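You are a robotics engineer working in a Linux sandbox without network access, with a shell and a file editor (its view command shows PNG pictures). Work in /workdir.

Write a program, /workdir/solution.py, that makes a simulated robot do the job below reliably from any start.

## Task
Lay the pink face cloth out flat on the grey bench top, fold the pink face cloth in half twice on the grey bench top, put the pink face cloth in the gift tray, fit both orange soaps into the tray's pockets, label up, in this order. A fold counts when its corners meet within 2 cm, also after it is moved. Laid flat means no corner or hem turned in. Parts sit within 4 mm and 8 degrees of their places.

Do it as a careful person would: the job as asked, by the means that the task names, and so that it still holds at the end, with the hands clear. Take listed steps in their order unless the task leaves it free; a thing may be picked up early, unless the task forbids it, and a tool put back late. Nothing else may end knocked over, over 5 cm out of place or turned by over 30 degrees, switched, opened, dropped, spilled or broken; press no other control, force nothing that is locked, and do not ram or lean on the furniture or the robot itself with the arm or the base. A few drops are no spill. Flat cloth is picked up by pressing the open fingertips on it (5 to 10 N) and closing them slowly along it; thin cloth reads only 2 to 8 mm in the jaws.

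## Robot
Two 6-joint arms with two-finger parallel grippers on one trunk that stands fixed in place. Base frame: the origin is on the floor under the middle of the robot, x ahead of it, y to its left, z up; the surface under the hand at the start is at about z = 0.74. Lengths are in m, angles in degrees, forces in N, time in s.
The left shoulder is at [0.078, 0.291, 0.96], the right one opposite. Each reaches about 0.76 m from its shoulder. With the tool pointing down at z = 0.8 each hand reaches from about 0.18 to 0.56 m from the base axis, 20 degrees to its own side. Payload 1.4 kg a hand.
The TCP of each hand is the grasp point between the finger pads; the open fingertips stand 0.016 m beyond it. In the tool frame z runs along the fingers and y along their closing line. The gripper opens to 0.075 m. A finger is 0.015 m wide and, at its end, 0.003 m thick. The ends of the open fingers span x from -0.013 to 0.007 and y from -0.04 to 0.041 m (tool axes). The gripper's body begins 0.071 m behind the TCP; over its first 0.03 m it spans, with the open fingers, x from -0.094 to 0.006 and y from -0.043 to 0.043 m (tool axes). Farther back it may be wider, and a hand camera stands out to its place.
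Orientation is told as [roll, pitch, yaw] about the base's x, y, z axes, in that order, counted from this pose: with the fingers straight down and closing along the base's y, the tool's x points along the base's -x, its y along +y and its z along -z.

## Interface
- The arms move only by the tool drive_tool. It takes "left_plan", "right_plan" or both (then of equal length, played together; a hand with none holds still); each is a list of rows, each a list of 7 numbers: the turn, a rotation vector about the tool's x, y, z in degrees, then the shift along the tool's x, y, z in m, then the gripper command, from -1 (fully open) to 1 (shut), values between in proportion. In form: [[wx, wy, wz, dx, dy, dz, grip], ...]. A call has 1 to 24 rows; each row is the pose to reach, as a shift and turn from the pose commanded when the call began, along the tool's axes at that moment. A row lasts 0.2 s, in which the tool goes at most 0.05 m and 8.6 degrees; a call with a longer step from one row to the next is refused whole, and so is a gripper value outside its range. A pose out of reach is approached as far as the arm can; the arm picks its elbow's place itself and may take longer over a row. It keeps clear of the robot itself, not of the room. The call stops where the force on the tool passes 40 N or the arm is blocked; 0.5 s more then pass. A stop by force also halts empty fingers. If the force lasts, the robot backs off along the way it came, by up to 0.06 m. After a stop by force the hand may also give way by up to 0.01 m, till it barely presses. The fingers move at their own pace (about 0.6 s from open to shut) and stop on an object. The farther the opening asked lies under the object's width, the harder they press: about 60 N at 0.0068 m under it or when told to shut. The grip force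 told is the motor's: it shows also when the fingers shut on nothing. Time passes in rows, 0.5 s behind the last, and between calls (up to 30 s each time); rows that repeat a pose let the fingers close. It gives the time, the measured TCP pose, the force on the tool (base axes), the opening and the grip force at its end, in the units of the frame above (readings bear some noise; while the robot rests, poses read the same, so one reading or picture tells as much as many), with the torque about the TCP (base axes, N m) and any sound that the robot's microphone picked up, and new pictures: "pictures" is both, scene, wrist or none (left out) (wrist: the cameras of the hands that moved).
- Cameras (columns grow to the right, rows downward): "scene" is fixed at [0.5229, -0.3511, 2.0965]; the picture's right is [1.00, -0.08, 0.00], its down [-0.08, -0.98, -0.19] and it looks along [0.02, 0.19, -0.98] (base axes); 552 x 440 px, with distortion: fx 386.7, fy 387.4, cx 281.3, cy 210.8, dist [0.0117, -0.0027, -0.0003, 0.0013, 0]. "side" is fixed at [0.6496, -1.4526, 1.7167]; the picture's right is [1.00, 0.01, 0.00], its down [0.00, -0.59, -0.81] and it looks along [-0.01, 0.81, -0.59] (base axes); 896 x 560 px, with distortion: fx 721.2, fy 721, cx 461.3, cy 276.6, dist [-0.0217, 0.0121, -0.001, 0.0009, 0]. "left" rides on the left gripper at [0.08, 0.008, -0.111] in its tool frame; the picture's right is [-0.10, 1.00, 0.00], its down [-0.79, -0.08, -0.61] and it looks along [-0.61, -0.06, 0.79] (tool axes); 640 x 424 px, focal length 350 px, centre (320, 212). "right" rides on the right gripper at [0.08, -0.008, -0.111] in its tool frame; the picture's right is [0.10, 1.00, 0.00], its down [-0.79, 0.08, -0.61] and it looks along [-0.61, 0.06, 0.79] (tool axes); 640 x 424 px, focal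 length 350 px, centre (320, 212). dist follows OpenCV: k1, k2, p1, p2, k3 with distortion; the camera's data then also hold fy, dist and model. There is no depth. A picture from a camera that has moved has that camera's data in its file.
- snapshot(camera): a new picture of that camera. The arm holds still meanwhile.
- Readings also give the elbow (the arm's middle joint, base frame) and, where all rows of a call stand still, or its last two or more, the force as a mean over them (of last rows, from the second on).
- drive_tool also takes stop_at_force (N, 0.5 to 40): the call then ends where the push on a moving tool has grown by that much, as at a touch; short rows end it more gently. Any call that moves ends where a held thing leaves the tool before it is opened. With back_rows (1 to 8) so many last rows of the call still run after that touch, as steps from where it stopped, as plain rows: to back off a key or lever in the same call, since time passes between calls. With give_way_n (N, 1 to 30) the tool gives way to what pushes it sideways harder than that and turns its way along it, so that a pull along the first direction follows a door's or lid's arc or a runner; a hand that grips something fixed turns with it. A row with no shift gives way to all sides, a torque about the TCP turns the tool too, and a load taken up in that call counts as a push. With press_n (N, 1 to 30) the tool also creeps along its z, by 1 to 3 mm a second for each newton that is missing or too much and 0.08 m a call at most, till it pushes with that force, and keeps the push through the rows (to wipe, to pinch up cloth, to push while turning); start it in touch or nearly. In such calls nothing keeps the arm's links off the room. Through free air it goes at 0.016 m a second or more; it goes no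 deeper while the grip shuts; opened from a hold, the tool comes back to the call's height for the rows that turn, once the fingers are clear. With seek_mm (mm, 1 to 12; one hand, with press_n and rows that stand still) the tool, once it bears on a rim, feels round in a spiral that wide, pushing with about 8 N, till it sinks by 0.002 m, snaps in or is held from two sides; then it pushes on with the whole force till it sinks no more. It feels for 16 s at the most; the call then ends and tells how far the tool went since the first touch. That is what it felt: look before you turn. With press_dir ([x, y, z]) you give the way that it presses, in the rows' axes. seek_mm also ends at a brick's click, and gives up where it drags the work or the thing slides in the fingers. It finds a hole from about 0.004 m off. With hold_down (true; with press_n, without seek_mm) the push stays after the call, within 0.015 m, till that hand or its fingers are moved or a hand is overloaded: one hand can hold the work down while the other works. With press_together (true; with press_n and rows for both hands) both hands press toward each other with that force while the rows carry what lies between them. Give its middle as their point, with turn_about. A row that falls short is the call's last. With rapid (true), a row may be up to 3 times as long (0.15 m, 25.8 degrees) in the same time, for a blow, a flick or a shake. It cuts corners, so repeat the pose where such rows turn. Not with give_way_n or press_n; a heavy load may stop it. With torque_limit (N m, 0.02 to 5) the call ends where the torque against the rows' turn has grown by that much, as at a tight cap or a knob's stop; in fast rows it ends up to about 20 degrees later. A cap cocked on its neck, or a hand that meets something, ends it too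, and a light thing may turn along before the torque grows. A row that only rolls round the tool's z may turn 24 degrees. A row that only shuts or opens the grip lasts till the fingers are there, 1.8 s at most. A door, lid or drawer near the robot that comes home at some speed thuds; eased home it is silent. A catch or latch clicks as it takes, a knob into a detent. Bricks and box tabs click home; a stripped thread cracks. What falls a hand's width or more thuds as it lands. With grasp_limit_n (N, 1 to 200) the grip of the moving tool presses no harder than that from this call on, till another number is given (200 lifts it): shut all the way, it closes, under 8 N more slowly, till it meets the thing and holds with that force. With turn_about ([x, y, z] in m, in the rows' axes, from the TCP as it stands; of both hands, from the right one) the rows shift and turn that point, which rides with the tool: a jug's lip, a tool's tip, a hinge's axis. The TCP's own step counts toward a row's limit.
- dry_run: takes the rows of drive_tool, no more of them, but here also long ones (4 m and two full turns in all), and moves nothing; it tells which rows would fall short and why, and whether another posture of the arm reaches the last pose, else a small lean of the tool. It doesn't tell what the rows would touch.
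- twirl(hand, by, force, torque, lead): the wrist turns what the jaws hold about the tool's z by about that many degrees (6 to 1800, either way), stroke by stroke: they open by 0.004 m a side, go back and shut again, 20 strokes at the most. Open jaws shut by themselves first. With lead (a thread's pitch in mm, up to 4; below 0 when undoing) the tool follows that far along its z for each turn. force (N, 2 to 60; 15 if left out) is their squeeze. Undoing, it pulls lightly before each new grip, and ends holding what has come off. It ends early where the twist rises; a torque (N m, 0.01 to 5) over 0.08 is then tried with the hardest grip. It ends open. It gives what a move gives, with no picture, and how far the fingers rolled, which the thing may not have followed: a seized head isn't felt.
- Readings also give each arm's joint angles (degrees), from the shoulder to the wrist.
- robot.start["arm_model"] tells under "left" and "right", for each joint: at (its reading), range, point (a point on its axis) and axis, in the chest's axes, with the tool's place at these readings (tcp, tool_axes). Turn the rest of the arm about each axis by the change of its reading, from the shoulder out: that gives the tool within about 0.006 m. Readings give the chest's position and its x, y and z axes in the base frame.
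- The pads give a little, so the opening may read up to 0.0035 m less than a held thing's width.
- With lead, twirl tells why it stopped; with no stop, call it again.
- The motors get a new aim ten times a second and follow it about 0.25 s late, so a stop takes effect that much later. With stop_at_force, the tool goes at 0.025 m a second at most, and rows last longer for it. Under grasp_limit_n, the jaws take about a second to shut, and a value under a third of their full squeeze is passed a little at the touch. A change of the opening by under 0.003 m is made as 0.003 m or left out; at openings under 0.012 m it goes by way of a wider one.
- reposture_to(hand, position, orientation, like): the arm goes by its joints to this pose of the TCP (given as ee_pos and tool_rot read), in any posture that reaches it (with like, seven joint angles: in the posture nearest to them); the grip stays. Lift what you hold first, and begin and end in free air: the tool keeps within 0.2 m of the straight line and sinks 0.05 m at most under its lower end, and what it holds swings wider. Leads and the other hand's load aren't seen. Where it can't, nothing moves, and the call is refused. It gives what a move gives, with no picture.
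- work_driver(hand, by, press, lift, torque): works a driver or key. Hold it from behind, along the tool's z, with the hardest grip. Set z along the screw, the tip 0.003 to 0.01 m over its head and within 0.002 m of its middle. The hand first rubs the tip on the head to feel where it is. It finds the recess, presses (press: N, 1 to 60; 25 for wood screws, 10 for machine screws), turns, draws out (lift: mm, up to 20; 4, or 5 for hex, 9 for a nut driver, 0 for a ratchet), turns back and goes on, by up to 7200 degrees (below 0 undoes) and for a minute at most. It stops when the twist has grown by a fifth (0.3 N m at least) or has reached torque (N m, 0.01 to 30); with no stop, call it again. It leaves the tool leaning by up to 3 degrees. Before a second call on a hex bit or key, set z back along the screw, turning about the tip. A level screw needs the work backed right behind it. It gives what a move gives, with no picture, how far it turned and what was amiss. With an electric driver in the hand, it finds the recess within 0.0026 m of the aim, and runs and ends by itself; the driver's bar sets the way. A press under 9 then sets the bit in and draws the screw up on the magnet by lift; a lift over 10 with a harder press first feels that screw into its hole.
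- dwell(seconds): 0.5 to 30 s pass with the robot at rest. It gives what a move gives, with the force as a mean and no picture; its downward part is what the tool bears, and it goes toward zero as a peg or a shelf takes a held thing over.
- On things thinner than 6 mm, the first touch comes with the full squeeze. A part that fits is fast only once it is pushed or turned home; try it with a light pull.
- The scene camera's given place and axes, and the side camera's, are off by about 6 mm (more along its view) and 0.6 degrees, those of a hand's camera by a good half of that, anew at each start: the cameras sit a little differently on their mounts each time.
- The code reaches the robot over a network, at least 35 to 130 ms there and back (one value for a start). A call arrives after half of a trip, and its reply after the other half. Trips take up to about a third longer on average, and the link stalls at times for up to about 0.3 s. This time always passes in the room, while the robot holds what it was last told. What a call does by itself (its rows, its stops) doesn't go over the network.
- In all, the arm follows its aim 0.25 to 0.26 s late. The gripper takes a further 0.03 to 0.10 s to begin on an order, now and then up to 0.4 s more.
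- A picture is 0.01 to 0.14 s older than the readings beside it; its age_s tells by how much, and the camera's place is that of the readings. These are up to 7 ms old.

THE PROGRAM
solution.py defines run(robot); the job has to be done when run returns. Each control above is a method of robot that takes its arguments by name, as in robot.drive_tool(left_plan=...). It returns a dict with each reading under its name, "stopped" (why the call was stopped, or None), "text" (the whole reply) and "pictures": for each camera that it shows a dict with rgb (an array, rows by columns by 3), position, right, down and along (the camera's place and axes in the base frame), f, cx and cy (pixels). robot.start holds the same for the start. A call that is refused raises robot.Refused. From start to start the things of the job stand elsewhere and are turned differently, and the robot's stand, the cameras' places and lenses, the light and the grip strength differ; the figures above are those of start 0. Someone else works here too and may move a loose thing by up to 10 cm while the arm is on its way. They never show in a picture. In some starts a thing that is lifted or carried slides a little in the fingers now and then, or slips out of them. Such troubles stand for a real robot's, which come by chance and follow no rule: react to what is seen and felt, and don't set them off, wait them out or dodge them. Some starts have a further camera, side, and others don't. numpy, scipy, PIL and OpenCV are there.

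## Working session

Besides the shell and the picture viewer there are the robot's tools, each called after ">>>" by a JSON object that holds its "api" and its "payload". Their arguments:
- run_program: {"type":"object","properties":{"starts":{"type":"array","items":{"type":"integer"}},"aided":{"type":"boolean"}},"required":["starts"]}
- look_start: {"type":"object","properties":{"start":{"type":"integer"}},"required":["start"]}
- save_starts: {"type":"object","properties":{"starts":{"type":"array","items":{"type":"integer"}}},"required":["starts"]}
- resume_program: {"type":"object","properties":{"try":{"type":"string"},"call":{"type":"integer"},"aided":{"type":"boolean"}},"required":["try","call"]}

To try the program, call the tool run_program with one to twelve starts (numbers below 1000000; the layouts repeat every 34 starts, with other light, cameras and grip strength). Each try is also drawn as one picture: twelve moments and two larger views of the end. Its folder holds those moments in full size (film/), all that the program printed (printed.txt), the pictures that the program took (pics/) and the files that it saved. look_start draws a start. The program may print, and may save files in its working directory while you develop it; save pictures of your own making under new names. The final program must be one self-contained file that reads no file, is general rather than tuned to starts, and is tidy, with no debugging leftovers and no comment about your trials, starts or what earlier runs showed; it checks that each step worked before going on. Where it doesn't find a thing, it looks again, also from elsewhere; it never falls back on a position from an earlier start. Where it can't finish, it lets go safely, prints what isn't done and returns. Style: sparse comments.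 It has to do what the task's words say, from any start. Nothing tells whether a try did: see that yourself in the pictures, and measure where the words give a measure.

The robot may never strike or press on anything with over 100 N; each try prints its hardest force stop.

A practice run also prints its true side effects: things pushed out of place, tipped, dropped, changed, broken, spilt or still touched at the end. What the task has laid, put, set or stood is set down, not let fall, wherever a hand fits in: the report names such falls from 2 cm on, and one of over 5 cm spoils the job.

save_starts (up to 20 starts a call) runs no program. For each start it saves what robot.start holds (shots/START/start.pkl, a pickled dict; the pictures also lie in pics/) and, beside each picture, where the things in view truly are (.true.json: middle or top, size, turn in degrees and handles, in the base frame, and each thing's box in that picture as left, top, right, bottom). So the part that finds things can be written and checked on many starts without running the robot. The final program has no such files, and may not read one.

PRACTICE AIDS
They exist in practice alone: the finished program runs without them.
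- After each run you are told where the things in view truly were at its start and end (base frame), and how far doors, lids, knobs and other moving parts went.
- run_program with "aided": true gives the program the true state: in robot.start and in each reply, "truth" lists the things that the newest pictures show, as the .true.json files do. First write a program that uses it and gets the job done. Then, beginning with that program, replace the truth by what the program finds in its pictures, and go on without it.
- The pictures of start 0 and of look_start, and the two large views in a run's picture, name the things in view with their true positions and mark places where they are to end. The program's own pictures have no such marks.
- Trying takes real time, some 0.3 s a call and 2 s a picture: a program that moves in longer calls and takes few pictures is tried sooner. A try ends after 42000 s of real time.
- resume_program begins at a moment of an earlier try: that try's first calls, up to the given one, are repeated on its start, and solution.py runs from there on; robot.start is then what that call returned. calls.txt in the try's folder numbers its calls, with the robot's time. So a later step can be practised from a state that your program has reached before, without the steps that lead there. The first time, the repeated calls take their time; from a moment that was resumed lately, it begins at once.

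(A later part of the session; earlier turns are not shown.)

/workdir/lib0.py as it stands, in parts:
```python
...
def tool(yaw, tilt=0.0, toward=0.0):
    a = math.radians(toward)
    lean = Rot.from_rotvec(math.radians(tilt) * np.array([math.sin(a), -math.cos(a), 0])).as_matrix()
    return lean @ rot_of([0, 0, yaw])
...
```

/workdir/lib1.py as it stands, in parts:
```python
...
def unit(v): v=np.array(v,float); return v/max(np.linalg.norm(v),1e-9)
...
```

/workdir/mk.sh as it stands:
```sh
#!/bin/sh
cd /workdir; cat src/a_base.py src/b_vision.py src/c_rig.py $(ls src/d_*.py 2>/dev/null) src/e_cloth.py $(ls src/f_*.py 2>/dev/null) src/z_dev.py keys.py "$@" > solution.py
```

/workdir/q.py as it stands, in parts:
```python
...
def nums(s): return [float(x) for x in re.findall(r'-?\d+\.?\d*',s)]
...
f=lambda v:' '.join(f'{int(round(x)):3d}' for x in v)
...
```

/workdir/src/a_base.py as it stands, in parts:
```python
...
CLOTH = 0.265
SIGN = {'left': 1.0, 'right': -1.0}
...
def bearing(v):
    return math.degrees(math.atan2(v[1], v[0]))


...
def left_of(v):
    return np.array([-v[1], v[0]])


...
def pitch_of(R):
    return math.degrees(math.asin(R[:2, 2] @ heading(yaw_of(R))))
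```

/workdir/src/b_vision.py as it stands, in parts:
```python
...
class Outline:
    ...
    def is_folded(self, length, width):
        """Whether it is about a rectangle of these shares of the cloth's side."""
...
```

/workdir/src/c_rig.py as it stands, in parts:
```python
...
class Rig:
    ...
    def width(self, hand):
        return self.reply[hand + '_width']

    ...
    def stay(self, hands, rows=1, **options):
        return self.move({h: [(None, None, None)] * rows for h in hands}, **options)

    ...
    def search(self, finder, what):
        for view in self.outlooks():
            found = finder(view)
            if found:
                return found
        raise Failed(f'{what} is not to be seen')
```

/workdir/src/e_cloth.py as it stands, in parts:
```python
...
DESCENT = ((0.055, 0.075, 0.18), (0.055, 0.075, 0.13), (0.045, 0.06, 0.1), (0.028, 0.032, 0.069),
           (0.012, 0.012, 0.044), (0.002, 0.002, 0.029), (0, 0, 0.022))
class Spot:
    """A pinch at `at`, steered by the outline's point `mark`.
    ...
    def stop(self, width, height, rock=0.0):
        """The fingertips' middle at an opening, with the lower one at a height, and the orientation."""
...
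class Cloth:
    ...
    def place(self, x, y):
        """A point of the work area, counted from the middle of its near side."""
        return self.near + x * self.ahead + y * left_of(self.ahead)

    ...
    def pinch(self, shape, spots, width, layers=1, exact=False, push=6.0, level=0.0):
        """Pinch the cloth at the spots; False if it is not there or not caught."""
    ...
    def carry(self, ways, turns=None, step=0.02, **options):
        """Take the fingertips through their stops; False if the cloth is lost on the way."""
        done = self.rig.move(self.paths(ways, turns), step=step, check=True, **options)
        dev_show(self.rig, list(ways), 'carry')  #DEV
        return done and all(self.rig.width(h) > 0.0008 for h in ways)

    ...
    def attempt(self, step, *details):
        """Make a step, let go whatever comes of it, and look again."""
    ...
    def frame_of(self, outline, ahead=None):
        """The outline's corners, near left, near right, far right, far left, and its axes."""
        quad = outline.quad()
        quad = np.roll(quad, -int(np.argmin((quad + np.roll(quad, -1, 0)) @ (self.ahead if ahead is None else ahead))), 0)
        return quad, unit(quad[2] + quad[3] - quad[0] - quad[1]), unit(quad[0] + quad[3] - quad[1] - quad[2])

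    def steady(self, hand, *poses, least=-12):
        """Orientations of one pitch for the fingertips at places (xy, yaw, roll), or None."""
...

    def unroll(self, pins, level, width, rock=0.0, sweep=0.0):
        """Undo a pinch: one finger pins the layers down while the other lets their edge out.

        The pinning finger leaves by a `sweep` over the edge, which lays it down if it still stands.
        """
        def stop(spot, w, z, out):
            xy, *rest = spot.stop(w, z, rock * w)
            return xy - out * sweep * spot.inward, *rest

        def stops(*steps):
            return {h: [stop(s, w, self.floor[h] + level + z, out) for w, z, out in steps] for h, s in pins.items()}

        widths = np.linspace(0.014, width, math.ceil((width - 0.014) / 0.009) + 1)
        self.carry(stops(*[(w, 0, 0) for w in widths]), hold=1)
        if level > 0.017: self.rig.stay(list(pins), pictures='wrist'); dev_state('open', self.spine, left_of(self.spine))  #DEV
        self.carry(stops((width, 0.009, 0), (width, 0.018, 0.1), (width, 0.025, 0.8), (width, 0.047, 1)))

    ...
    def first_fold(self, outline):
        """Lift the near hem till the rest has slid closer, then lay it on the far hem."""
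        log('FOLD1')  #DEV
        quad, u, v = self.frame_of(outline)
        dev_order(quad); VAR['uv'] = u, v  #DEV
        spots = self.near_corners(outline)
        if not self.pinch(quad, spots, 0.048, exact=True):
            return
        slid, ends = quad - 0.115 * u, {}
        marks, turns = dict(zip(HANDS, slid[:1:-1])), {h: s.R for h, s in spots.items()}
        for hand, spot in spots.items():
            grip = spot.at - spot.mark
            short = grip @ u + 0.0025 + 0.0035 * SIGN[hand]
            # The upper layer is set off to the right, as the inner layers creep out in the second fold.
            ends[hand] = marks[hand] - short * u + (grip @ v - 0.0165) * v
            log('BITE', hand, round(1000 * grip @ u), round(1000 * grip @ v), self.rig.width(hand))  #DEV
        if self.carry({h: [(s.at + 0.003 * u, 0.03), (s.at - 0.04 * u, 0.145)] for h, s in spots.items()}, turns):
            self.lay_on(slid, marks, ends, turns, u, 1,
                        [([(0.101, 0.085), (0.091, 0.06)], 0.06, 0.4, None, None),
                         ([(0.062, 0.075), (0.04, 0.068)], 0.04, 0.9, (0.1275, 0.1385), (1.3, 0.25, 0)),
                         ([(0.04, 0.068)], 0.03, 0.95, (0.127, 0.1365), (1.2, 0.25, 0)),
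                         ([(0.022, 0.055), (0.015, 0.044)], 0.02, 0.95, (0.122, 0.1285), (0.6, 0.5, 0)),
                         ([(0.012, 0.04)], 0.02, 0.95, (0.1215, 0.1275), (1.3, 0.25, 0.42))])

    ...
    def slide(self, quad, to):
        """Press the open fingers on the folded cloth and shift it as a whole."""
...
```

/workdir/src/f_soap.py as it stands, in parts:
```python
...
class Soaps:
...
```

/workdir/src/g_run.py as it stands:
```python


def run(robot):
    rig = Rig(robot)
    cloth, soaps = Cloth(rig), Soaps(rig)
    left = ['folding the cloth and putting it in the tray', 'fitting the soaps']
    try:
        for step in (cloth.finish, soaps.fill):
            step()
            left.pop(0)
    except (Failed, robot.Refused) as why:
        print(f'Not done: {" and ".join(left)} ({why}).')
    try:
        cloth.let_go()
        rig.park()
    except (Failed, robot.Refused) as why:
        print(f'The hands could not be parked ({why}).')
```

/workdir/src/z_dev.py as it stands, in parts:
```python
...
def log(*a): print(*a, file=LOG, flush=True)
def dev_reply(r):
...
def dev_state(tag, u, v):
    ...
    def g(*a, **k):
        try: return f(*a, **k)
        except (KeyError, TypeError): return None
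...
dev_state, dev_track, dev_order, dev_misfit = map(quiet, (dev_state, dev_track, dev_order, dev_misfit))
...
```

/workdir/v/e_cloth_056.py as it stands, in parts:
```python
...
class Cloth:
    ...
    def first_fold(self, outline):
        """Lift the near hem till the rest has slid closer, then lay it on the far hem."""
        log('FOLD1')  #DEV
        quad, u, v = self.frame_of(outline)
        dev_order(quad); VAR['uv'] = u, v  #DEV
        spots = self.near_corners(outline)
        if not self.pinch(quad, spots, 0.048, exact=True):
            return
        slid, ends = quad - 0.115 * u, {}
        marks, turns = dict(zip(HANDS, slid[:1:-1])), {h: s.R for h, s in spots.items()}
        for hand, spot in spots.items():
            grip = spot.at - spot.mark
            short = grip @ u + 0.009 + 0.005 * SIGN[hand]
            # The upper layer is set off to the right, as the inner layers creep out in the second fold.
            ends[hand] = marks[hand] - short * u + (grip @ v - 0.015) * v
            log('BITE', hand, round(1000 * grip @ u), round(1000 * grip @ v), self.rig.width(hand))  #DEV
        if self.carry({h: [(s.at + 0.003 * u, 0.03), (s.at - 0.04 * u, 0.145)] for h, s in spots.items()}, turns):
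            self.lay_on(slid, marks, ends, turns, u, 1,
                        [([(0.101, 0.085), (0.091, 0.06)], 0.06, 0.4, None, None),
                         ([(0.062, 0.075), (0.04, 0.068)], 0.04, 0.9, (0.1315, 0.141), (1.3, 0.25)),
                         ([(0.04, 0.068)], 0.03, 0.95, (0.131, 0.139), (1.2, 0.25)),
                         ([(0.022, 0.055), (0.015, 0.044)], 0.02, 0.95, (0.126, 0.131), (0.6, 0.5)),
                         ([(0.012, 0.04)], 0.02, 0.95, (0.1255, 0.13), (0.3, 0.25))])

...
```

View /workdir/v/m0.png

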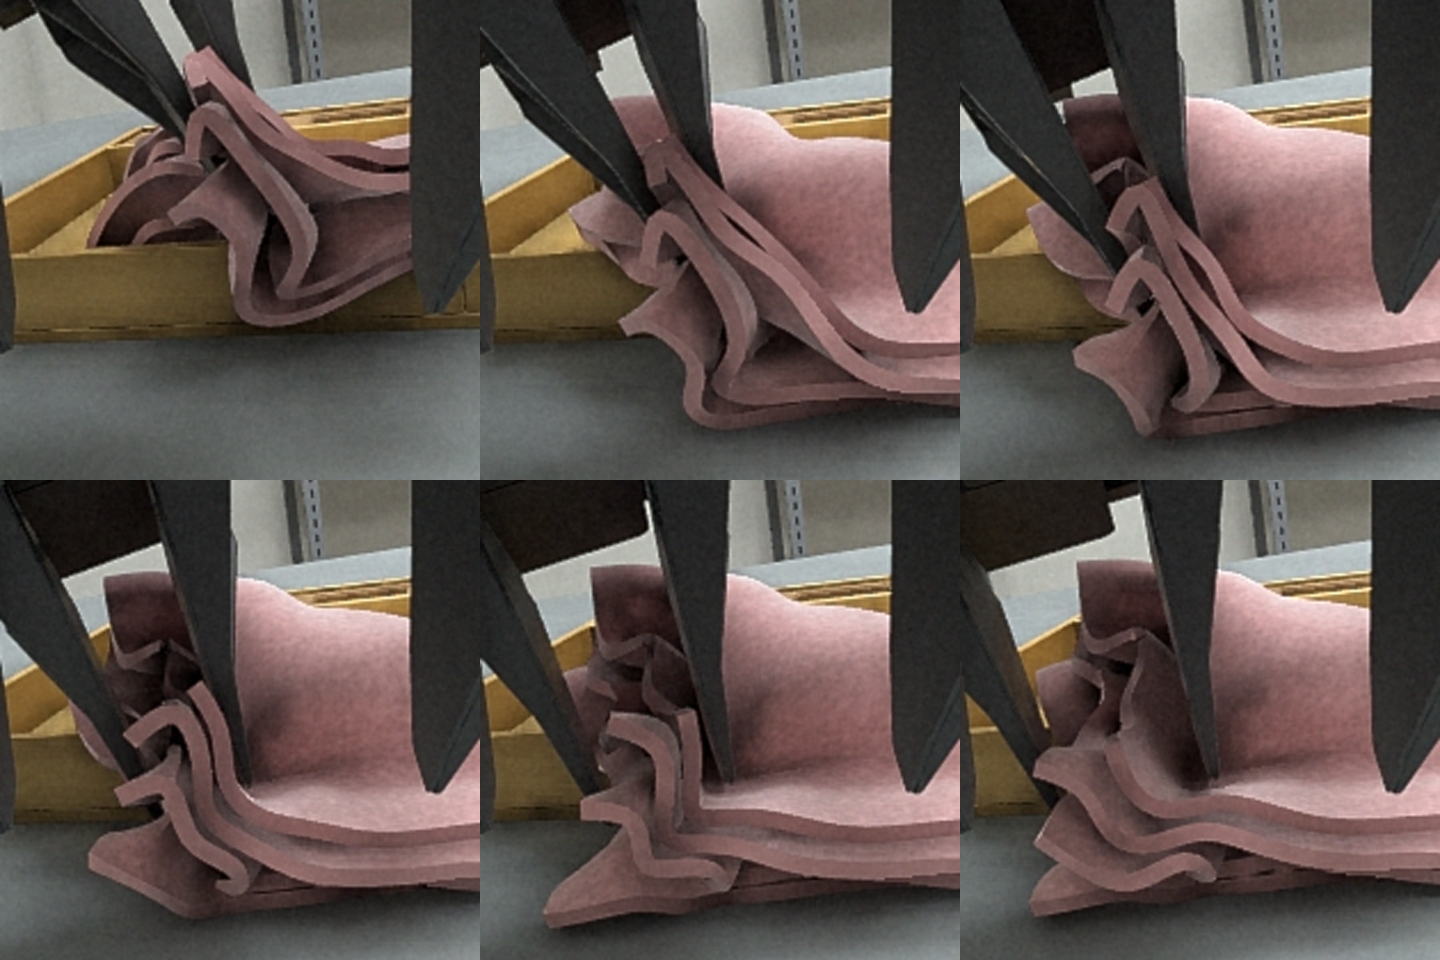

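```bash
cd /workdir && python3 - <<'E'
s=open('src/e_cloth.py').read()
def rep(a,b):
    global s
    assert s.count(a)==1,a
    s=s.replace(a,b)
rep("short = grip @ u + 0.0025 + 0.0035 * SIGN[hand]","short = grip @ u + 0.0035 + 0.004 * SIGN[hand]")
rep("(grip @ v - 0.0165)","(grip @ v - 0.015)")
rep("(0.1275, 0.1385)","(0.1285, 0.1385)")
rep("(0.127, 0.1365)","(0.128, 0.1365)")
rep("(0.122, 0.1285)","(0.123, 0.1285)")
rep("(0.1215, 0.1275)","(0.1225, 0.1275)")
rep("def unroll(self, pins, level, width, rock=0.0, sweep=0.0):","def unroll(self, pins, level, width, rock=0.0, sweep=0.0, draw=0.0):")
rep("            return xy - out * sweep * spot.inward, *rest","            return xy + (draw * np.clip((w - 0.014) / 0.035, 0, 1) - out * sweep) * spot.inward, *rest")
rep("""        if level > 0.017: self.rig.stay(list(pins), pictures='wrist'); dev_state('open', self.spine, left_of(self.spine))  #DEV
""","")
open('src/e_cloth.py','w').write(s)
E
cat > src/x40.py <<'E'
def cycle(self, outline, V):
    log('STOW'); log('VARIANT', V)
    rig, hand, bite = self.rig, 'right', V.get('bite', 0.054)
    quad, u, v = self.frame_of(outline, self.spine)
    at = quad[1] + V.get('inset', 0.02) * unit(quad[0] - quad[1]) + bite * u
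    w = left_of(self.ahead); home = self.place(0.13, -0.08); yaw = bearing(u) - 90
    turns = self.steady(hand, (at - 0.025 * u, yaw, 8), (at, yaw, 40), (home + 0.06 * w, 0, 40), (home, 0, 35), (home - 0.025 * w, 0, 10), least=VAR['least'])
    if not turns: return self.slide(quad, self.place(0.08, -0.06))
    R = tool(yaw, pitch_of(turns[0])); log('  plans', [(0, round(pitch_of(R)), 0)])
    spot = Spot(at, quad[1] + 0.02 * v, R, u, V.get('step', 0.012))
    if not self.pinch(quad, {hand: spot}, min(bite + 0.018, 0.074), 4, True, 8.0): return
    rig.stay([hand], pictures='wrist'); dev_state('held', u, v)
    if rig.width(hand) < 0.005:
        log('NOTE thin', rig.width(hand)); return self.unroll({hand: spot}, 0.013, bite + 0.012)
    end = Spot(home, None, tool(0, pitch_of(R)), w, 0.008, spot.trim)
    def down(*stops, **options):
        return self.carry({hand: [(end.at + x * w + y * left_of(w), self.floor[hand] + z, None, end.stop(0, 0, 0.004 * (z > 0.03))[3]) for x, y, z in stops]}, **options)
    self.carry({hand: [(spot.at + x * u, z) for x, z in ((0.005, 0.045), (0.025, 0.095), (0.03, 0.18))]}, {hand: spot.stop(0, 0)[3]})
    D = V.get('D', DESCENT)
    down(D[0], step=0.025, hold=1)
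    down(*D[1:5], step=0.012)
    down(*D[5:], step=0.01, hold=1, pictures='wrist'); dev_state('down', w, left_of(w))
    self.unroll({hand: end}, V.get('level', 0.013), min(bite + 0.012, 0.074), draw=V.get('draw', 0.0))
    self.spine = w
real_run=run
def run(robot):
    dev_reply(robot.start); VAR['cap']=CAP
    key=int(abs(robot.start['pictures']['scene']['position'][0])*1e4)
    VAR['least']=(6,12,16)[key//7%3]
    Soaps.fill=lambda self:None
    def put_in(self, outline):
        if not outline.is_folded(0.5,0.5): return outline
        VAR['cap']=1e9
        for i in range(N):
            if not 0.2 < outline.area / CLOTH ** 2 < 0.34: break
            k=(i+key)%len(VARIANTS)
            outline = self.attempt(cycle, self, outline, dict(VARIANTS[k],k=k))
            dev_state('stow', self.spine, left_of(self.spine)); log('BED area', round(outline.area / CLOTH ** 2, 3))
        raise TimeoutError
    Cloth.put_in=put_in
    try: real_run(robot)
    except TimeoutError: pass
    except Exception: log('  | EXC',traceback.format_exc()[-600:])
    log('END',NOW[0])
CAP=240; N=6
D1=((0.047,0.075,0.18),(0.047,0.075,0.13),(0.037,0.06,0.1),(0.018,0.03,0.069),(0.0,0.006,0.046),(-0.01,-0.006,0.033),(-0.005,-0.003,0.022))
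VARIANTS=[{},dict(D=D1,draw=0.012),dict(draw=0.02)]
E
cat > cy.py <<'E'
import re,glob,sys,numpy as np
from q import nums,f
out={}
for r in sys.argv[1:]:
  for fn in sorted(glob.glob(f'runs/{r}_start*/log.txt')):
    prev=None; line=fn.split('/')[1][9:]+' '; c={}
    for l in open(fn):
        if l.startswith('VARIANT'): c=dict(k=int(re.search(r"'k': (\d+)",l)[1]))
        if l.startswith('  pinch'): c['w']=float(re.search(r'w=([\d.]+)',l)[1])*1000
        if l.startswith('ST '):
            t=l.split()[1]; n=nums(l.split(t)[1].replace('B-A','').replace('C-D',''))
            if t=='fold1': line+='f1'+f(n[:4])
            if 'max=' not in l: continue
            if t=='fold2': prev=np.array(n[:6]); line+=' f2'+f(prev)
            if t=='down': c['z']=n[7]
            if t=='stow':
                now=np.array(n[:6])
                if 'z' in c:
                    out.setdefault(c['k'],[]).append(np.r_[now-prev,prev,c['z'],n[6]]); line+=f" |{c['k']}:"+f((now-prev)[::2])
                else: line+=' |--'
                prev=now
    print(line,'END',f(prev) if prev is not None else '')
for k,v in sorted(out.items()):
    v=np.array(v); print(k,len(v),'d',v[:,:6].mean(0).round(1),'sd',v[:,:6].std(0).round(1),'Az',v[:,12].mean().round(),'big',(abs(v[:,:6]).max(1)>12).sum())
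E
./mk.sh src/g_run.py src/x40.py; W=0.0104 SEQ="[0,1,2,3,4,4,4]" python3 fake.py 4 | tail -1; grep EXC -A12 log.txt; grep -c "^ST down" log.txt; grep "^SLIDE\|NOTE" log.txt | sort | uniq -c
```

```text
4 575.1999999999992
6
     14 NOTE again
      1 NOTE doubled
      2 NOTE level left -10.6 -20.0
      1 NOTE level right -12.3 -12.3
      1 NOTE level right -12.8 -20.0
      2 NOTE level right -13.9 -20.0
      9 NOTE level right -17.9 -20.0
      1 NOTE level right -18.0 -20.0
      2 NOTE level right -18.4 -20.0
```

>>> {"api": "run_program", "payload": {"starts": [681,682,684,686,688,690,693,694,696,700,703,707], "aided": true}}

```text
start 681: the program ran to its end; ended at 466 s after 335 calls; force stops 0; side effects: none; picture: runs/060_start681/film.png
truly, at the start (base frame, m): pink face cloth middle [0.524, 0.221, 0.757], its own corners [[0.512, 0.242, 0.743], [0.402, 0.179, 0.75], [0.48, 0.116, 0.748], [0.617, 0.178, 0.743]], 40% lying open; grey bench top top [0.545, -0.18, 0.74], turned -90.0 degrees; gift tray top [0.403, -0.285, 0.745], turned -84.0 degrees; wooden gift tray middle [0.406, -0.315, 0.756], turned -84.0 degrees; lemongrass guest soap middle [0.24, -0.281, 0.754], turned -90.0 degrees; lemongrass guest soap middle [0.24, -0.359, 0.754], turned -90.0 degrees; white soap tray middle [0.24, -0.32, 0.744], turned -90.0 degrees
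truly, at the end (base frame, m): pink face cloth middle [0.418, 0.09, 0.752], its own corners [[0.484, 0.04, 0.766], [0.484, 0.027, 0.753], [0.483, 0.027, 0.743], [0.495, 0.045, 0.743]], 28% lying open; grey bench top top [0.545, -0.18, 0.74], turned -90.0 degrees; gift tray top [0.403, -0.285, 0.745], turned -84.0 degrees; wooden gift tray middle [0.406, -0.315, 0.756], turned -84.0 degrees; lemongrass guest soap middle [0.24, -0.281, 0.754], turned -90.0 degrees; lemongrass guest soap middle [0.24, -0.359, 0.754], turned -90.0 degrees; white soap tray middle [0.24, -0.32, 0.744], turned -90.0 degrees

start 682: the program ran to its end; ended at 433 s after 327 calls; force stops 0; side effects: none; picture: runs/060_start682/film.png
truly, at the start (base frame, m): pink face cloth middle [0.692, 0.328, 0.758], its own corners [[0.685, 0.354, 0.743], [0.561, 0.329, 0.745], [0.607, 0.318, 0.764], [0.762, 0.249, 0.743]], 36% lying open; grey bench top top [0.595, -0.13, 0.74], turned -90.0 degrees; gift tray top [0.57, -0.204, 0.745], turned 169.0 degrees; wooden gift tray middle [0.54, -0.198, 0.756], turned 169.0 degrees; lemongrass guest soap middle [0.282, -0.236, 0.754], turned -97.0 degrees; lemongrass guest soap middle [0.273, -0.313, 0.754], turned -97.0 degrees; white soap tray middle [0.277, -0.274, 0.744], turned -97.0 degrees
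truly, at the end (base frame, m): pink face cloth middle [0.383, 0.071, 0.752], its own corners [[0.438, 0.017, 0.764], [0.438, 0.0, 0.752], [0.442, -0.003, 0.743], [0.469, 0.029, 0.745]], 29% lying open; grey bench top top [0.595, -0.13, 0.74], turned -90.0 degrees; gift tray top [0.57, -0.204, 0.745], turned 169.0 degrees; wooden gift tray middle [0.54, -0.198, 0.756], turned 169.0 degrees; lemongrass guest soap middle [0.282, -0.236, 0.754], turned -97.0 degrees; lemongrass guest soap middle [0.273, -0.313, 0.754], turned -97.0 degrees; white soap tray middle [0.277, -0.274, 0.744], turned -97.0 degrees

start 684: the program ran to its end; ended at 431 s after 318 calls; force stops 0; side effects: none; picture: runs/060_start684/film.png
truly, at the start (base frame, m): pink face cloth middle [0.625, 0.208, 0.755], its own corners [[0.624, 0.241, 0.742], [0.502, 0.246, 0.746], [0.527, 0.112, 0.743], [0.686, 0.118, 0.743]], 48% lying open; grey bench top top [0.545, -0.18, 0.74], turned -90.0 degrees; gift tray top [0.438, -0.208, 0.745], turned -79.0 degrees; wooden gift tray middle [0.444, -0.238, 0.756], turned -79.0 degrees; lemongrass guest soap middle [0.237, -0.267, 0.754], turned -87.0 degrees; lemongrass guest soap middle [0.24, -0.345, 0.754], turned -87.0 degrees; white soap tray middle [0.239, -0.306, 0.744], turned -87.0 degrees
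truly, at the end (base frame, m): pink face cloth middle [0.407, 0.08, 0.752], its own corners [[0.47, 0.037, 0.765], [0.468, 0.02, 0.76], [0.467, 0.01, 0.744], [0.486, 0.031, 0.743]], 29% lying open; grey bench top top [0.545, -0.18, 0.74], turned -90.0 degrees; gift tray top [0.438, -0.208, 0.745], turned -79.0 degrees; wooden gift tray middle [0.444, -0.238, 0.756], turned -79.0 degrees; lemongrass guest soap middle [0.237, -0.267, 0.754], turned -87.0 degrees; lemongrass guest soap middle [0.24, -0.345, 0.754], turned -87.0 degrees; white soap tray middle [0.239, -0.306, 0.744], turned -87.0 degrees

start 686: the program ran to its end; ended at 460 s after 329 calls; force stops 0; side effects: none; picture: runs/060_start686/film.png
truly, at the start (base frame, m): pink face cloth middle [0.563, 0.284, 0.758], its own corners [[0.553, 0.309, 0.742], [0.437, 0.252, 0.745], [0.486, 0.219, 0.762], [0.647, 0.232, 0.743]], 38% lying open; grey bench top top [0.545, -0.18, 0.74], turned -90.0 degrees; gift tray top [0.489, -0.25, 0.745], turned -167.0 degrees; wooden gift tray middle [0.459, -0.257, 0.756], turned -167.0 degrees; lemongrass guest soap middle [0.235, -0.226, 0.754], turned -102.0 degrees; lemongrass guest soap middle [0.219, -0.302, 0.754], turned -102.0 degrees; white soap tray middle [0.227, -0.264, 0.744], turned -102.0 degrees
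truly, at the end (base frame, m): pink face cloth middle [0.408, 0.104, 0.752], its own corners [[0.472, 0.054, 0.764], [0.463, 0.037, 0.751], [0.466, 0.035, 0.743], [0.487, 0.053, 0.746]], 29% lying open; grey bench top top [0.545, -0.18, 0.74], turned -90.0 degrees; gift tray top [0.489, -0.25, 0.745], turned -167.0 degrees; wooden gift tray middle [0.459, -0.257, 0.756], turned -167.0 degrees; lemongrass guest soap middle [0.235, -0.226, 0.754], turned -102.0 degrees; lemongrass guest soap middle [0.219, -0.302, 0.754], turned -102.0 degrees; white soap tray middle [0.227, -0.264, 0.744], turned -102.0 degrees

start 688: the program ran to its end; ended at 433 s after 321 calls; force stops 0; side effects: none; picture: runs/060_start688/film.png
truly, at the start (base frame, m): pink face cloth middle [0.598, 0.228, 0.756], its own corners [[0.598, 0.267, 0.743], [0.469, 0.212, 0.75], [0.531, 0.127, 0.745], [0.693, 0.175, 0.744]], 43% lying open; grey bench top top [0.545, -0.18, 0.74], turned -90.0 degrees; gift tray top [0.481, -0.342, 0.745], turned 159.0 degrees; wooden gift tray middle [0.452, -0.33, 0.756], turned 159.0 degrees; lemongrass guest soap middle [0.235, -0.284, 0.754], turned -98.0 degrees; lemongrass guest soap middle [0.224, -0.362, 0.754], turned -98.0 degrees; white soap tray middle [0.23, -0.323, 0.744], turned -98.0 degrees
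truly, at the end (base frame, m): pink face cloth middle [0.384, 0.108, 0.756], its own corners [[0.454, 0.057, 0.773], [0.45, 0.048, 0.755], [0.45, 0.056, 0.743], [0.459, 0.075, 0.745]], 26% lying open; grey bench top top [0.545, -0.18, 0.74], turned -90.0 degrees; gift tray top [0.481, -0.342, 0.745], turned 159.0 degrees; wooden gift tray middle [0.452, -0.33, 0.756], turned 159.0 degrees; lemongrass guest soap middle [0.235, -0.284, 0.754], turned -98.0 degrees; lemongrass guest soap middle [0.224, -0.362, 0.754], turned -98.0 degrees; white soap tray middle [0.23, -0.323, 0.744], turned -98.0 degrees

start 690: the program ran to its end; ended at 469 s after 337 calls; force stops 0; side effects: none; picture: runs/060_start690/film.png
truly, at the start (base frame, m): pink face cloth middle [0.613, 0.449, 0.758], its own corners [[0.604, 0.473, 0.743], [0.485, 0.457, 0.745], [0.521, 0.416, 0.761], [0.678, 0.367, 0.743]], 39% lying open; grey bench top top [0.595, -0.03, 0.74], turned -90.0 degrees; gift tray top [0.557, -0.184, 0.745], turned -140.0 degrees; wooden gift tray middle [0.534, -0.204, 0.756], turned -140.0 degrees; lemongrass guest soap middle [0.284, -0.128, 0.754], turned -98.0 degrees; lemongrass guest soap middle [0.274, -0.206, 0.754], turned -98.0 degrees; white soap tray middle [0.279, -0.167, 0.744], turned -98.0 degrees
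truly, at the end (base frame, m): pink face cloth middle [0.416, 0.089, 0.752], its own corners [[0.485, 0.05, 0.766], [0.486, 0.033, 0.76], [0.485, 0.026, 0.743], [0.495, 0.046, 0.743]], 28% lying open; grey bench top top [0.595, -0.03, 0.74], turned -90.0 degrees; gift tray top [0.483, -0.25, 0.745], turned -140.0 degrees; wooden gift tray middle [0.459, -0.27, 0.756], turned -140.0 degrees; lemongrass guest soap middle [0.284, -0.128, 0.754], turned -98.0 degrees; lemongrass guest soap middle [0.274, -0.206, 0.754], turned -98.0 degrees; white soap tray middle [0.279, -0.167, 0.744], turned -98.0 degrees

start 693: the program ran to its end; ended at 461 s after 337 calls; force stops 0; side effects: none; picture: runs/060_start693/film.png
truly, at the start (base frame, m): pink face cloth middle [0.623, 0.338, 0.757], its own corners [[0.614, 0.366, 0.743], [0.495, 0.32, 0.747], [0.549, 0.249, 0.746], [0.71, 0.28, 0.743]], 41% lying open; grey bench top top [0.645, -0.13, 0.74], turned -90.0 degrees; gift tray top [0.522, -0.146, 0.745], turned -79.0 degrees; wooden gift tray middle [0.527, -0.177, 0.756], turned -79.0 degrees; lemongrass guest soap middle [0.336, -0.182, 0.754], turned -106.0 degrees; lemongrass guest soap middle [0.314, -0.257, 0.754], turned -106.0 degrees; white soap tray middle [0.325, -0.219, 0.744], turned -106.0 degrees
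truly, at the end (base frame, m): pink face cloth middle [0.412, 0.116, 0.752], its own corners [[0.486, 0.072, 0.762], [0.481, 0.057, 0.75], [0.485, 0.057, 0.743], [0.484, 0.077, 0.743]], 27% lying open; grey bench top top [0.645, -0.13, 0.74], turned -90.0 degrees; gift tray top [0.522, -0.146, 0.745], turned -79.0 degrees; wooden gift tray middle [0.527, -0.177, 0.756], turned -79.0 degrees; lemongrass guest soap middle [0.336, -0.182, 0.754], turned -106.0 degrees; lemongrass guest soap middle [0.314, -0.257, 0.754], turned -106.0 degrees; white soap tray middle [0.325, -0.219, 0.744], turned -106.0 degrees

start 694: the program ran to its end; ended at 423 s after 315 calls; force stops 0; side effects: none; picture: runs/060_start694/film.png
truly, at the start (base frame, m): pink face cloth middle [0.64, 0.214, 0.755], its own corners [[0.641, 0.245, 0.742], [0.519, 0.257, 0.746], [0.534, 0.127, 0.743], [0.698, 0.119, 0.743]], 48% lying open; grey bench top top [0.645, -0.23, 0.74], turned -90.0 degrees; gift tray top [0.6, -0.412, 0.745], turned 135.0 degrees; wooden gift tray middle [0.578, -0.39, 0.756], turned 135.0 degrees; lemongrass guest soap middle [0.33, -0.295, 0.754], turned -91.0 degrees; lemongrass guest soap middle [0.328, -0.373, 0.754], turned -91.0 degrees; white soap tray middle [0.329, -0.334, 0.744], turned -91.0 degrees
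truly, at the end (base frame, m): pink face cloth middle [0.395, 0.077, 0.752], its own corners [[0.465, 0.041, 0.764], [0.472, 0.037, 0.755], [0.45, -0.001, 0.744], [0.473, 0.027, 0.744]], 29% lying open; grey bench top top [0.645, -0.23, 0.74], turned -90.0 degrees; gift tray top [0.6, -0.412, 0.745], turned 135.0 degrees; wooden gift tray middle [0.578, -0.39, 0.756], turned 135.0 degrees; lemongrass guest soap middle [0.33, -0.295, 0.754], turned -91.0 degrees; lemongrass guest soap middle [0.328, -0.373, 0.754], turned -91.0 degrees; white soap tray middle [0.329, -0.334, 0.744], turned -91.0 degrees

start 696: the program ran to its end; ended at 427 s after 318 calls; force stops 0; side effects: none; picture: runs/060_start696/film.png
truly, at the start (base frame, m): pink face cloth middle [0.574, 0.228, 0.759], its own corners [[0.565, 0.249, 0.743], [0.452, 0.186, 0.745], [0.502, 0.162, 0.762], [0.665, 0.179, 0.744]], 36% lying open; grey bench top top [0.595, -0.23, 0.74], turned -90.0 degrees; gift tray top [0.531, -0.44, 0.745], turned -158.0 degrees; wooden gift tray middle [0.502, -0.452, 0.756], turned -158.0 degrees; lemongrass guest soap middle [0.29, -0.331, 0.754], turned -90.0 degrees; lemongrass guest soap middle [0.29, -0.409, 0.754], turned -90.0 degrees; white soap tray middle [0.29, -0.37, 0.744], turned -90.0 degrees
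truly, at the end (base frame, m): pink face cloth middle [0.415, 0.118, 0.752], its own corners [[0.488, 0.075, 0.763], [0.484, 0.063, 0.755], [0.48, 0.054, 0.743], [0.487, 0.075, 0.743]], 27% lying open; grey bench top top [0.595, -0.23, 0.74], turned -90.0 degrees; gift tray top [0.531, -0.44, 0.745], turned -158.0 degrees; wooden gift tray middle [0.502, -0.452, 0.756], turned -158.0 degrees; lemongrass guest soap middle [0.29, -0.331, 0.754], turned -90.0 degrees; lemongrass guest soap middle [0.29, -0.409, 0.754], turned -90.0 degrees; white soap tray middle [0.29, -0.37, 0.744], turned -90.0 degrees

start 700: the program ran to its end; ended at 416 s after 322 calls; force stops 0; side effects: none; picture: runs/060_start700/film.png
truly, at the start (base frame, m): pink face cloth middle [0.581, 0.247, 0.755], its own corners [[0.58, 0.279, 0.742], [0.459, 0.284, 0.748], [0.482, 0.154, 0.743], [0.641, 0.157, 0.743]], 47% lying open; grey bench top top [0.595, -0.18, 0.74], turned -90.0 degrees; gift tray top [0.473, -0.265, 0.745], turned -90.0 degrees; wooden gift tray middle [0.473, -0.296, 0.756], turned -90.0 degrees; lemongrass guest soap middle [0.282, -0.262, 0.754], turned -102.0 degrees; lemongrass guest soap middle [0.266, -0.338, 0.754], turned -102.0 degrees; white soap tray middle [0.274, -0.3, 0.744], turned -102.0 degrees
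truly, at the end (base frame, m): pink face cloth middle [0.39, 0.107, 0.754], its own corners [[0.464, 0.057, 0.76], [0.462, 0.046, 0.751], [0.448, 0.037, 0.743], [0.453, 0.062, 0.743]], 27% lying open; grey bench top top [0.595, -0.18, 0.74], turned -90.0 degrees; gift tray top [0.473, -0.265, 0.745], turned -90.0 degrees; wooden gift tray middle [0.473, -0.296, 0.756], turned -90.0 degrees; lemongrass guest soap middle [0.282, -0.262, 0.754], turned -102.0 degrees; lemongrass guest soap middle [0.266, -0.338, 0.754], turned -102.0 degrees; white soap tray middle [0.274, -0.3, 0.744], turned -102.0 degrees

start 703: the program ran to its end; ended at 460 s after 343 calls; force stops 0; side effects: none; picture: runs/060_start703/film.png
truly, at the start (base frame, m): pink face cloth middle [0.656, 0.208, 0.756], its own corners [[0.648, 0.233, 0.743], [0.528, 0.194, 0.746], [0.586, 0.108, 0.744], [0.743, 0.146, 0.743]], 42% lying open; grey bench top top [0.595, -0.23, 0.74], turned -90.0 degrees; gift tray top [0.546, -0.365, 0.745], turned -137.0 degrees; wooden gift tray middle [0.523, -0.386, 0.756], turned -137.0 degrees; lemongrass guest soap middle [0.285, -0.326, 0.754], turned -90.0 degrees; lemongrass guest soap middle [0.285, -0.404, 0.754], turned -90.0 degrees; white soap tray middle [0.285, -0.365, 0.744], turned -90.0 degrees
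truly, at the end (base frame, m): pink face cloth middle [0.42, 0.084, 0.752], its own corners [[0.484, 0.026, 0.761], [0.478, 0.01, 0.754], [0.481, 0.01, 0.744], [0.487, 0.047, 0.743]], 27% lying open; grey bench top top [0.595, -0.23, 0.74], turned -90.0 degrees; gift tray top [0.546, -0.365, 0.745], turned -137.0 degrees; wooden gift tray middle [0.523, -0.386, 0.756], turned -137.0 degrees; lemongrass guest soap middle [0.285, -0.326, 0.754], turned -90.0 degrees; lemongrass guest soap middle [0.285, -0.404, 0.754], turned -90.0 degrees; white soap tray middle [0.285, -0.365, 0.744], turned -90.0 degrees

start 707: the program ran to its end; ended at 429 s after 318 calls; force stops 0; side effects: none; picture: runs/060_start707/film.png
truly, at the start (base frame, m): pink face cloth middle [0.587, 0.232, 0.757], its own corners [[0.579, 0.258, 0.743], [0.461, 0.209, 0.75], [0.521, 0.136, 0.751], [0.679, 0.175, 0.743]], 41% lying open; grey bench top top [0.545, -0.18, 0.74], turned -90.0 degrees; gift tray top [0.47, -0.244, 0.745], turned -113.0 degrees; wooden gift tray middle [0.458, -0.272, 0.756], turned -113.0 degrees; lemongrass guest soap middle [0.231, -0.26, 0.754], turned -83.0 degrees; lemongrass guest soap middle [0.241, -0.337, 0.754], turned -83.0 degrees; white soap tray middle [0.236, -0.299, 0.744], turned -83.0 degrees
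truly, at the end (base frame, m): pink face cloth middle [0.411, 0.085, 0.753], its own corners [[0.478, 0.035, 0.774], [0.476, 0.021, 0.761], [0.465, 0.021, 0.744], [0.475, 0.04, 0.757]], 27% lying open; grey bench top top [0.545, -0.18, 0.74], turned -90.0 degrees; gift tray top [0.47, -0.244, 0.745], turned -113.0 degrees; wooden gift tray middle [0.458, -0.272, 0.756], turned -113.0 degrees; lemongrass guest soap middle [0.231, -0.26, 0.754], turned -83.0 degrees; lemongrass guest soap middle [0.241, -0.337, 0.754], turned -83.0 degrees; white soap tray middle [0.236, -0.299, 0.744], turned -83.0 degrees
```

```bash
cd /workdir; python3 cy.py 060; grep -l EXC runs/060*/log.txt
```

```text
681 f1  0 -13   9 -13 f2-12   0 -13   2   4  17 |1: -2  -4  -6 |2:  0   2   4 |0:  0   1  -2 |1:  0   1   2 |2:  0   0  -1 |0: -4  -5  -6 END -18  12 -18  11  -5  11
682 f1  6  -9  15 -11 f2 -8  -9 -14 -10   3  -1 |0: -1  -2  -4 |1: -8  -3  -2 |2: -9  -7 -10 |0: -2  -1  -2 |1: -3  -2   0 |2: -1   0   3 END -32  27 -29  31 -12  31
684 f1  4  -5   4 -17 f2 -4  -5  -4   3   9  15 |0: -6  -6  -3 |1: -1   0  -1 |2: -2  -2  -1 |0: -2  -2  -4 |1: -4   0   3 |2: -2   3   3 END -21  19 -11  18   6  16
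686 f1 -3 -10   0 -13 f2-11   3 -11  13   0  12 |2: -2  -5  -2 |0:  2   2   4 |1:  0   1   1 |2: -2   0   0 |0: -3  -4  -4 |1: -2   1   2 END -18  21 -16  24   1  15
688 f1 -1 -16   0 -11 f2-14  -1 -10   5   1  12 |0:  0  -6  -3 |1: -3  -5  -5 |2: -9  -5  -3 |0: -3  -2  -2 |1: -3  -3  -3 |2: 13   4  -3 END -19   9 -27   9 -18   5
690 f1  7  -9  14 -13 f2 -8  -9 -10  -3   4   9 |2: -2   0  -1 |0: -2  -3  -3 |1: -1   4   7 |2: -1   0   0 |0: -3  -3  -2 |1: -3  -1  -1 END -20  10 -13   9   4  10
693 f1  2  -9   1 -13 f2 -9  -3  -7  -4   3   0 |1: -6  -9  -7 |2:  1   3   4 |0: -3  -5  -3 |1:  2   2   2 |2: -6  -3  -5 |0:  1  -1   1 END -20  -1 -20   3  -5  -2
694 f1 -4 -16  10 -19 f2-16   3 -11  -2 -10  21 |1: 14  18  18 |2:-12  -9  -8 |0:  2   4   6 |1: -6   6   3 |2: -7   0   1 |0: -3   2   4 END -28  23  10   1  14   8
696 f1  0 -15   2 -16 f2-14   0 -15   8  -6   8 |0: -2  -3  -5 |1:  3   3   5 |2: -5  -2  -1 |0: -2   0   1 |1: -2   4   4 |2:  1   1   2 END -21   7 -12   3   0  -1
700 f1  3 -12  14 -15 f2-12  -3  -8  -7   2   5 |1: -1  -1   2 |2: -2  -2  -2 |0:-10  -9 -10 |1: -1   1   0 |2: -1   4   4 |0:  2  -1  -1 END -25   5 -16  -9  -5 -11
703 f1  4  -9   8 -18 f2-10  -3  -5  -3   3   4 |0: -3  -7  -3 |1: -3  -2  -1 |2: -8  -9  -7 |0:-11 -11 -12 |1: 36   9  10 |2:-38 -12 -11 END -37   6 -37   9 -21   3
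707 f1 -4 -17  11 -14 f2-14   4 -12   0   4   6 |0:  0   0  -1 |1: -1   2   1 |2:  1  -2  -1 |0:  0  -5  -7 |1: -1  -1   1 |2: -4  -1  -2 END -19  10 -19  -1  -5  -3
0 24 d [-2.2  0.7 -2.8  0.1 -2.5 -1.5] sd [3.2 3.6 3.5 3.4 4.  3.7] Az 22.0 big 0
1 24 d [ 0.2  3.   0.9  1.2  1.5 -0.5] sd [8.5 2.4 5.1 2.7 5.1 3.3] Az 25.0 big 2
2 24 d [-4.   3.4 -1.8  3.1 -1.5  0.9] sd [8.5 3.6 4.1 3.5 4.1 3.4] Az 25.0 big 2
```

```bash
cd /workdir && cat > cy2.py <<'E'
import re,glob,sys,numpy as np
from q import nums,f
R=[]
for r in sys.argv[1:]:
  for fn in sorted(glob.glob(f'runs/{r}_start*/log.txt')):
    prev=None; c={}; i=0
    for l in open(fn):
        if l.startswith('STOW'): c=dict(k=9,ws=[])
        if l.startswith('VARIANT'): c['k']=int(re.search(r"'k': (\d+)",l)[1])
        if 'ws' in c:
            if l.startswith(('  pinch','  carry')): c['ws'].append(float(re.search(r'w=([\d.]+)',l)[1])*1000); c.setdefault('ez',[]).append(nums(l.split('e=')[1])[2]); c.setdefault('ff',[]).append(nums(l.split('ff=')[1])[0])
            if l.startswith('  gauge'): c['g']=nums(l)
            if l.startswith('  plans'): c['p']=min(eval(l[8:]) or [(0,0)])[1]
        if l.startswith('ST ') and 'max=' in l:
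            t=l.split()[1]; n=nums(l.split(t)[1])
            if t=='fold2': prev=np.array(n[:6])
            if t in('held','down'): c[t]=np.array(n[:11])
            if t=='stow':
                now=np.array(n[:6])
                if 'down' in c: R.append(dict(c,d=now-prev,prev=prev,name=fn.split('/')[1].replace('_start','_'),i=i,z=n[7:11]))
                prev=now; i+=1; c={}
if __name__=='__main__':
  R.sort(key=lambda c:c['d'][2]+c['d'][4])
  for c in R[:16]+R[-8:]: print(c['name'],c['i'],c['k'],'d',f(c['d']),'prev',f(c['prev']),'w',' '.join(f'{w:.1f}' for w in c['ws'][:5]),'ff',round(c['ff'][0]),'Az',f(c['down'][7:9]),'z',f(c['z']),'p',c['p'])
  S=[c for c in R if abs(c['d']).max()<14 and len(c['ws'])>5]
  y=np.array([(c['d'][2]+c['d'][4])/2 for c in S])
  F=dict(dw=lambda c:c['ws'][4]-c['ws'][0],w=lambda c:c['ws'][0],wend=lambda c:c['ws'][4],ff=lambda c:c['ff'][0],Az=lambda c:c['down'][7],Bx=lambda c:c['prev'][0],By=lambda c:c['prev'][1],Dx=lambda c:c['prev'][4],Dy=lambda c:c['prev'][5],p=lambda c:c['p'],gin=lambda c:c['g'][0],gside=lambda c:c['g'][1],glev=lambda c:c['g'][2],ez=lambda c:c['ez'][0],ezd=lambda c:c['ez'][4],ezo=lambda c:c['ez'][5],hB=lambda c:c['held'][0]-c['prev'][0],hD=lambda c:c['held'][4]-c['prev'][4],i=lambda c:c['i'])
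  print(len(S),y.mean().round(1),y.std().round(1),{k:round(float(np.corrcoef([g(c) for c in S],y)[0,1]),2) for k,g in F.items()})
E
python3 cy2.py 056 057 058 060
```

```text
057_342 0 9 d -21   5 -30   4 -30  -3 prev  -9  -3 -12   6  -1  19 w 10.4 9.4 9.4 9.4 9.0 ff 47 Az  31  44 z   8   8  19  22 p 18
056_206 0 9 d -22 -16 -26 -17 -25 -17 prev -10   8 -35   7 -16  -4 w 8.6 8.2 8.2 8.0 8.0 ff 40 Az   8  43 z   8   8   8  17 p 14
058_219 0 9 d  -9  -2 -15  -1 -15  -4 prev -15   2 -13   4   2  10 w 10.9 10.2 10.0 10.0 10.0 ff 56 Az  17  40 z   8   8  13  27 p 20
058_220 0 9 d  -1  -3 -11  -2 -16  -7 prev -18   5 -14   4  -7   7 w 10.3 9.7 8.8 8.8 8.8 ff 51 Az  22  40 z   8   8  26  34 p 12
060_703 3 0 d -11   1 -11   2 -12   0 prev -24   6 -23   4  -8   4 w 10.8 10.3 10.3 10.3 10.1 ff 48 Az  11  19 z   3   3  11  22 p 20
060_703 5 2 d -38   1 -12   6 -11   2 prev   1   5 -25   3 -10   1 w 9.2 9.0 9.0 9.0 9.0 ff 52 Az  19  23 z   3   4  14  21 p 24
060_700 2 0 d -10  -1  -9  -2 -10  -3 prev -15   6 -11  -6   2  -4 w 9.9 9.5 9.5 9.1 9.1 ff 52 Az  18  23 z   3   3  13  23 p 10
060_682 2 2 d  -9   9  -7   9 -10  10 prev -17   1 -19   1  -3   3 w 10.5 10.5 10.5 10.5 10.1 ff 49 Az  27  25 z   5   3  12  24 p 8
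060_694 1 2 d -12   9  -9   4  -8   4 prev  -2   6   7   0   8  14 w 10.7 10.4 10.4 10.4 10.4 ff 53 Az  33  36 z   6   8  17  23 p 10
057_346 0 9 d  -4  -1  -9   4  -7  -1 prev -11   1  -9   0   5  -1 w 11.2 11.0 10.5 10.5 10.5 ff 55 Az  26  39 z   8   8  15  28 p 14
060_693 0 1 d  -6   3  -9   3  -7   1 prev  -9  -3  -7  -4   3   0 w 9.9 9.5 9.5 9.5 9.2 ff 54 Az  20  37 z   3   6  12  23 p 16
060_703 2 2 d  -8   2  -9   1  -7   0 prev -16   4 -14   3  -1   4 w 10.8 10.6 9.9 9.9 9.9 ff 47 Az  31  25 z   3   3  17  22 p 18
056_214 0 9 d  -6   3  -8   2  -7  -3 prev  -9   0  -8  -3   3  -2 w 11.3 10.4 10.1 10.1 10.1 ff 50 Az  19  36 z   9   8  16  27 p 6
056_129 0 9 d  -5   1  -6   3  -7  -4 prev  -6   1  -6   3  10   5 w 10.2 10.2 10.2 10.2 10.2 ff 56 Az  31  39 z   8   8  15  30 p 10
060_707 3 0 d   0 -12  -5  -9  -7  -9 prev -14  16 -12   7   3   7 w 10.6 10.2 10.2 10.2 10.2 ff 55 Az  25  26 z  18   6  20  36 p 12
058_223 0 9 d   1  -3  -5  -4  -6 -10 prev  -7  -6 -10  -2   4  20 w 10.7 10.4 10.4 10.4 10.4 ff 50 Az  28  39 z   8  11  14  30 p 12
057_110 0 9 d   2   1   3  -3   7 -11 prev -14   4 -11   8  -1   9 w 10.4 10.1 10.0 10.0 9.9 ff 56 Az  32  50 z   9   8  20  26 p 18
060_694 2 0 d   2   4   4   2   6   1 prev -14  15  -2   4   0  18 w 10.4 10.4 10.4 10.4 10.4 ff 56 Az  27  33 z   5   4  19  24 p 10
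057_131 0 9 d  12  -2   6   1   5  -9 prev -18  10 -15  16  -7  18 w 9.9 9.4 9.1 9.1 9.1 ff 52 Az  35  47 z   8  11  25  36 p 16
060_690 2 1 d  -1   3   4  -3   7  -4 prev -12  -3 -13   3   0   8 w 11.6 11.0 11.0 11.0 11.0 ff 47 Az  25  27 z   3   3  16  26 p 16
056_110 0 9 d  11  -3   5  -3   7  -9 prev -15   9 -10   0   0  -4 w 10.5 10.0 9.9 9.9 9.9 ff 55 Az  31  42 z   8  11  23  24 p 14
058_217 0 9 d   6  -6   5  -5   9 -15 prev -13  -1 -14   0  -5  10 w 10.9 10.9 10.1 10.1 10.1 ff 54 Az  35  38 z   8  10  18  28 p 6
060_703 4 1 d  36  -2   9  -3  10  -3 prev -35   7 -34   6 -20   4 w 11.0 10.6 10.3 10.3 10.1 ff 52 Az  11  18 z   3   8  17  34 p 20
060_694 0 1 d  14   3  18   2  18  -7 prev -16   3 -11  -2 -10  21 w 8.9 8.5 8.5 8.5 8.5 ff 58 Az  22  35 z   5  10  19  24 p 6
97 -1.4 3.7 {'dw': 0.1, 'w': 0.04, 'wend': 0.07, 'ff': 0.13, 'Az': 0.25, 'Bx': -0.25, 'By': 0.31, 'Dx': -0.21, 'Dy': 0.16, 'p': 0.05, 'gin': -0.06, 'gside': -0.03, 'glev': -0.13, 'ez': -0.12, 'ezd': 0.24, 'ezo': 0.32, 'hB': 0.29, 'hD': 0.27, 'i': 0.17}
```

```bash
cd /workdir && python3 - <<'E'
s=open('src/x40.py').read()
s=s[:s.index('D1=')]+'''H=DESCENT[:4]
VARIANTS=[dict(D=H+((0.01,0.01,0.046),(0,0,0.032),(0,0,0.026)),level=0.021),
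 dict(D=H+((0.01,0.01,0.05),(0,0,0.038),(0,0,0.032)),level=0.029),
 dict(D=H+((0.004,0.01,0.046),(-0.006,0,0.033),(-0.003,0,0.026)),level=0.021,inset=0.014,draw=0.006)]
'''
open('src/x40.py','w').write(s)
E
./mk.sh src/g_run.py src/x40.py; W=0.0104 SEQ="[0,1,2,3,4,4,4]" python3 fake.py 4 | tail -1; grep EXC -A12 log.txt; grep -c "^ST down" log.txt
```

```text
4 575.7999999999993
6
```

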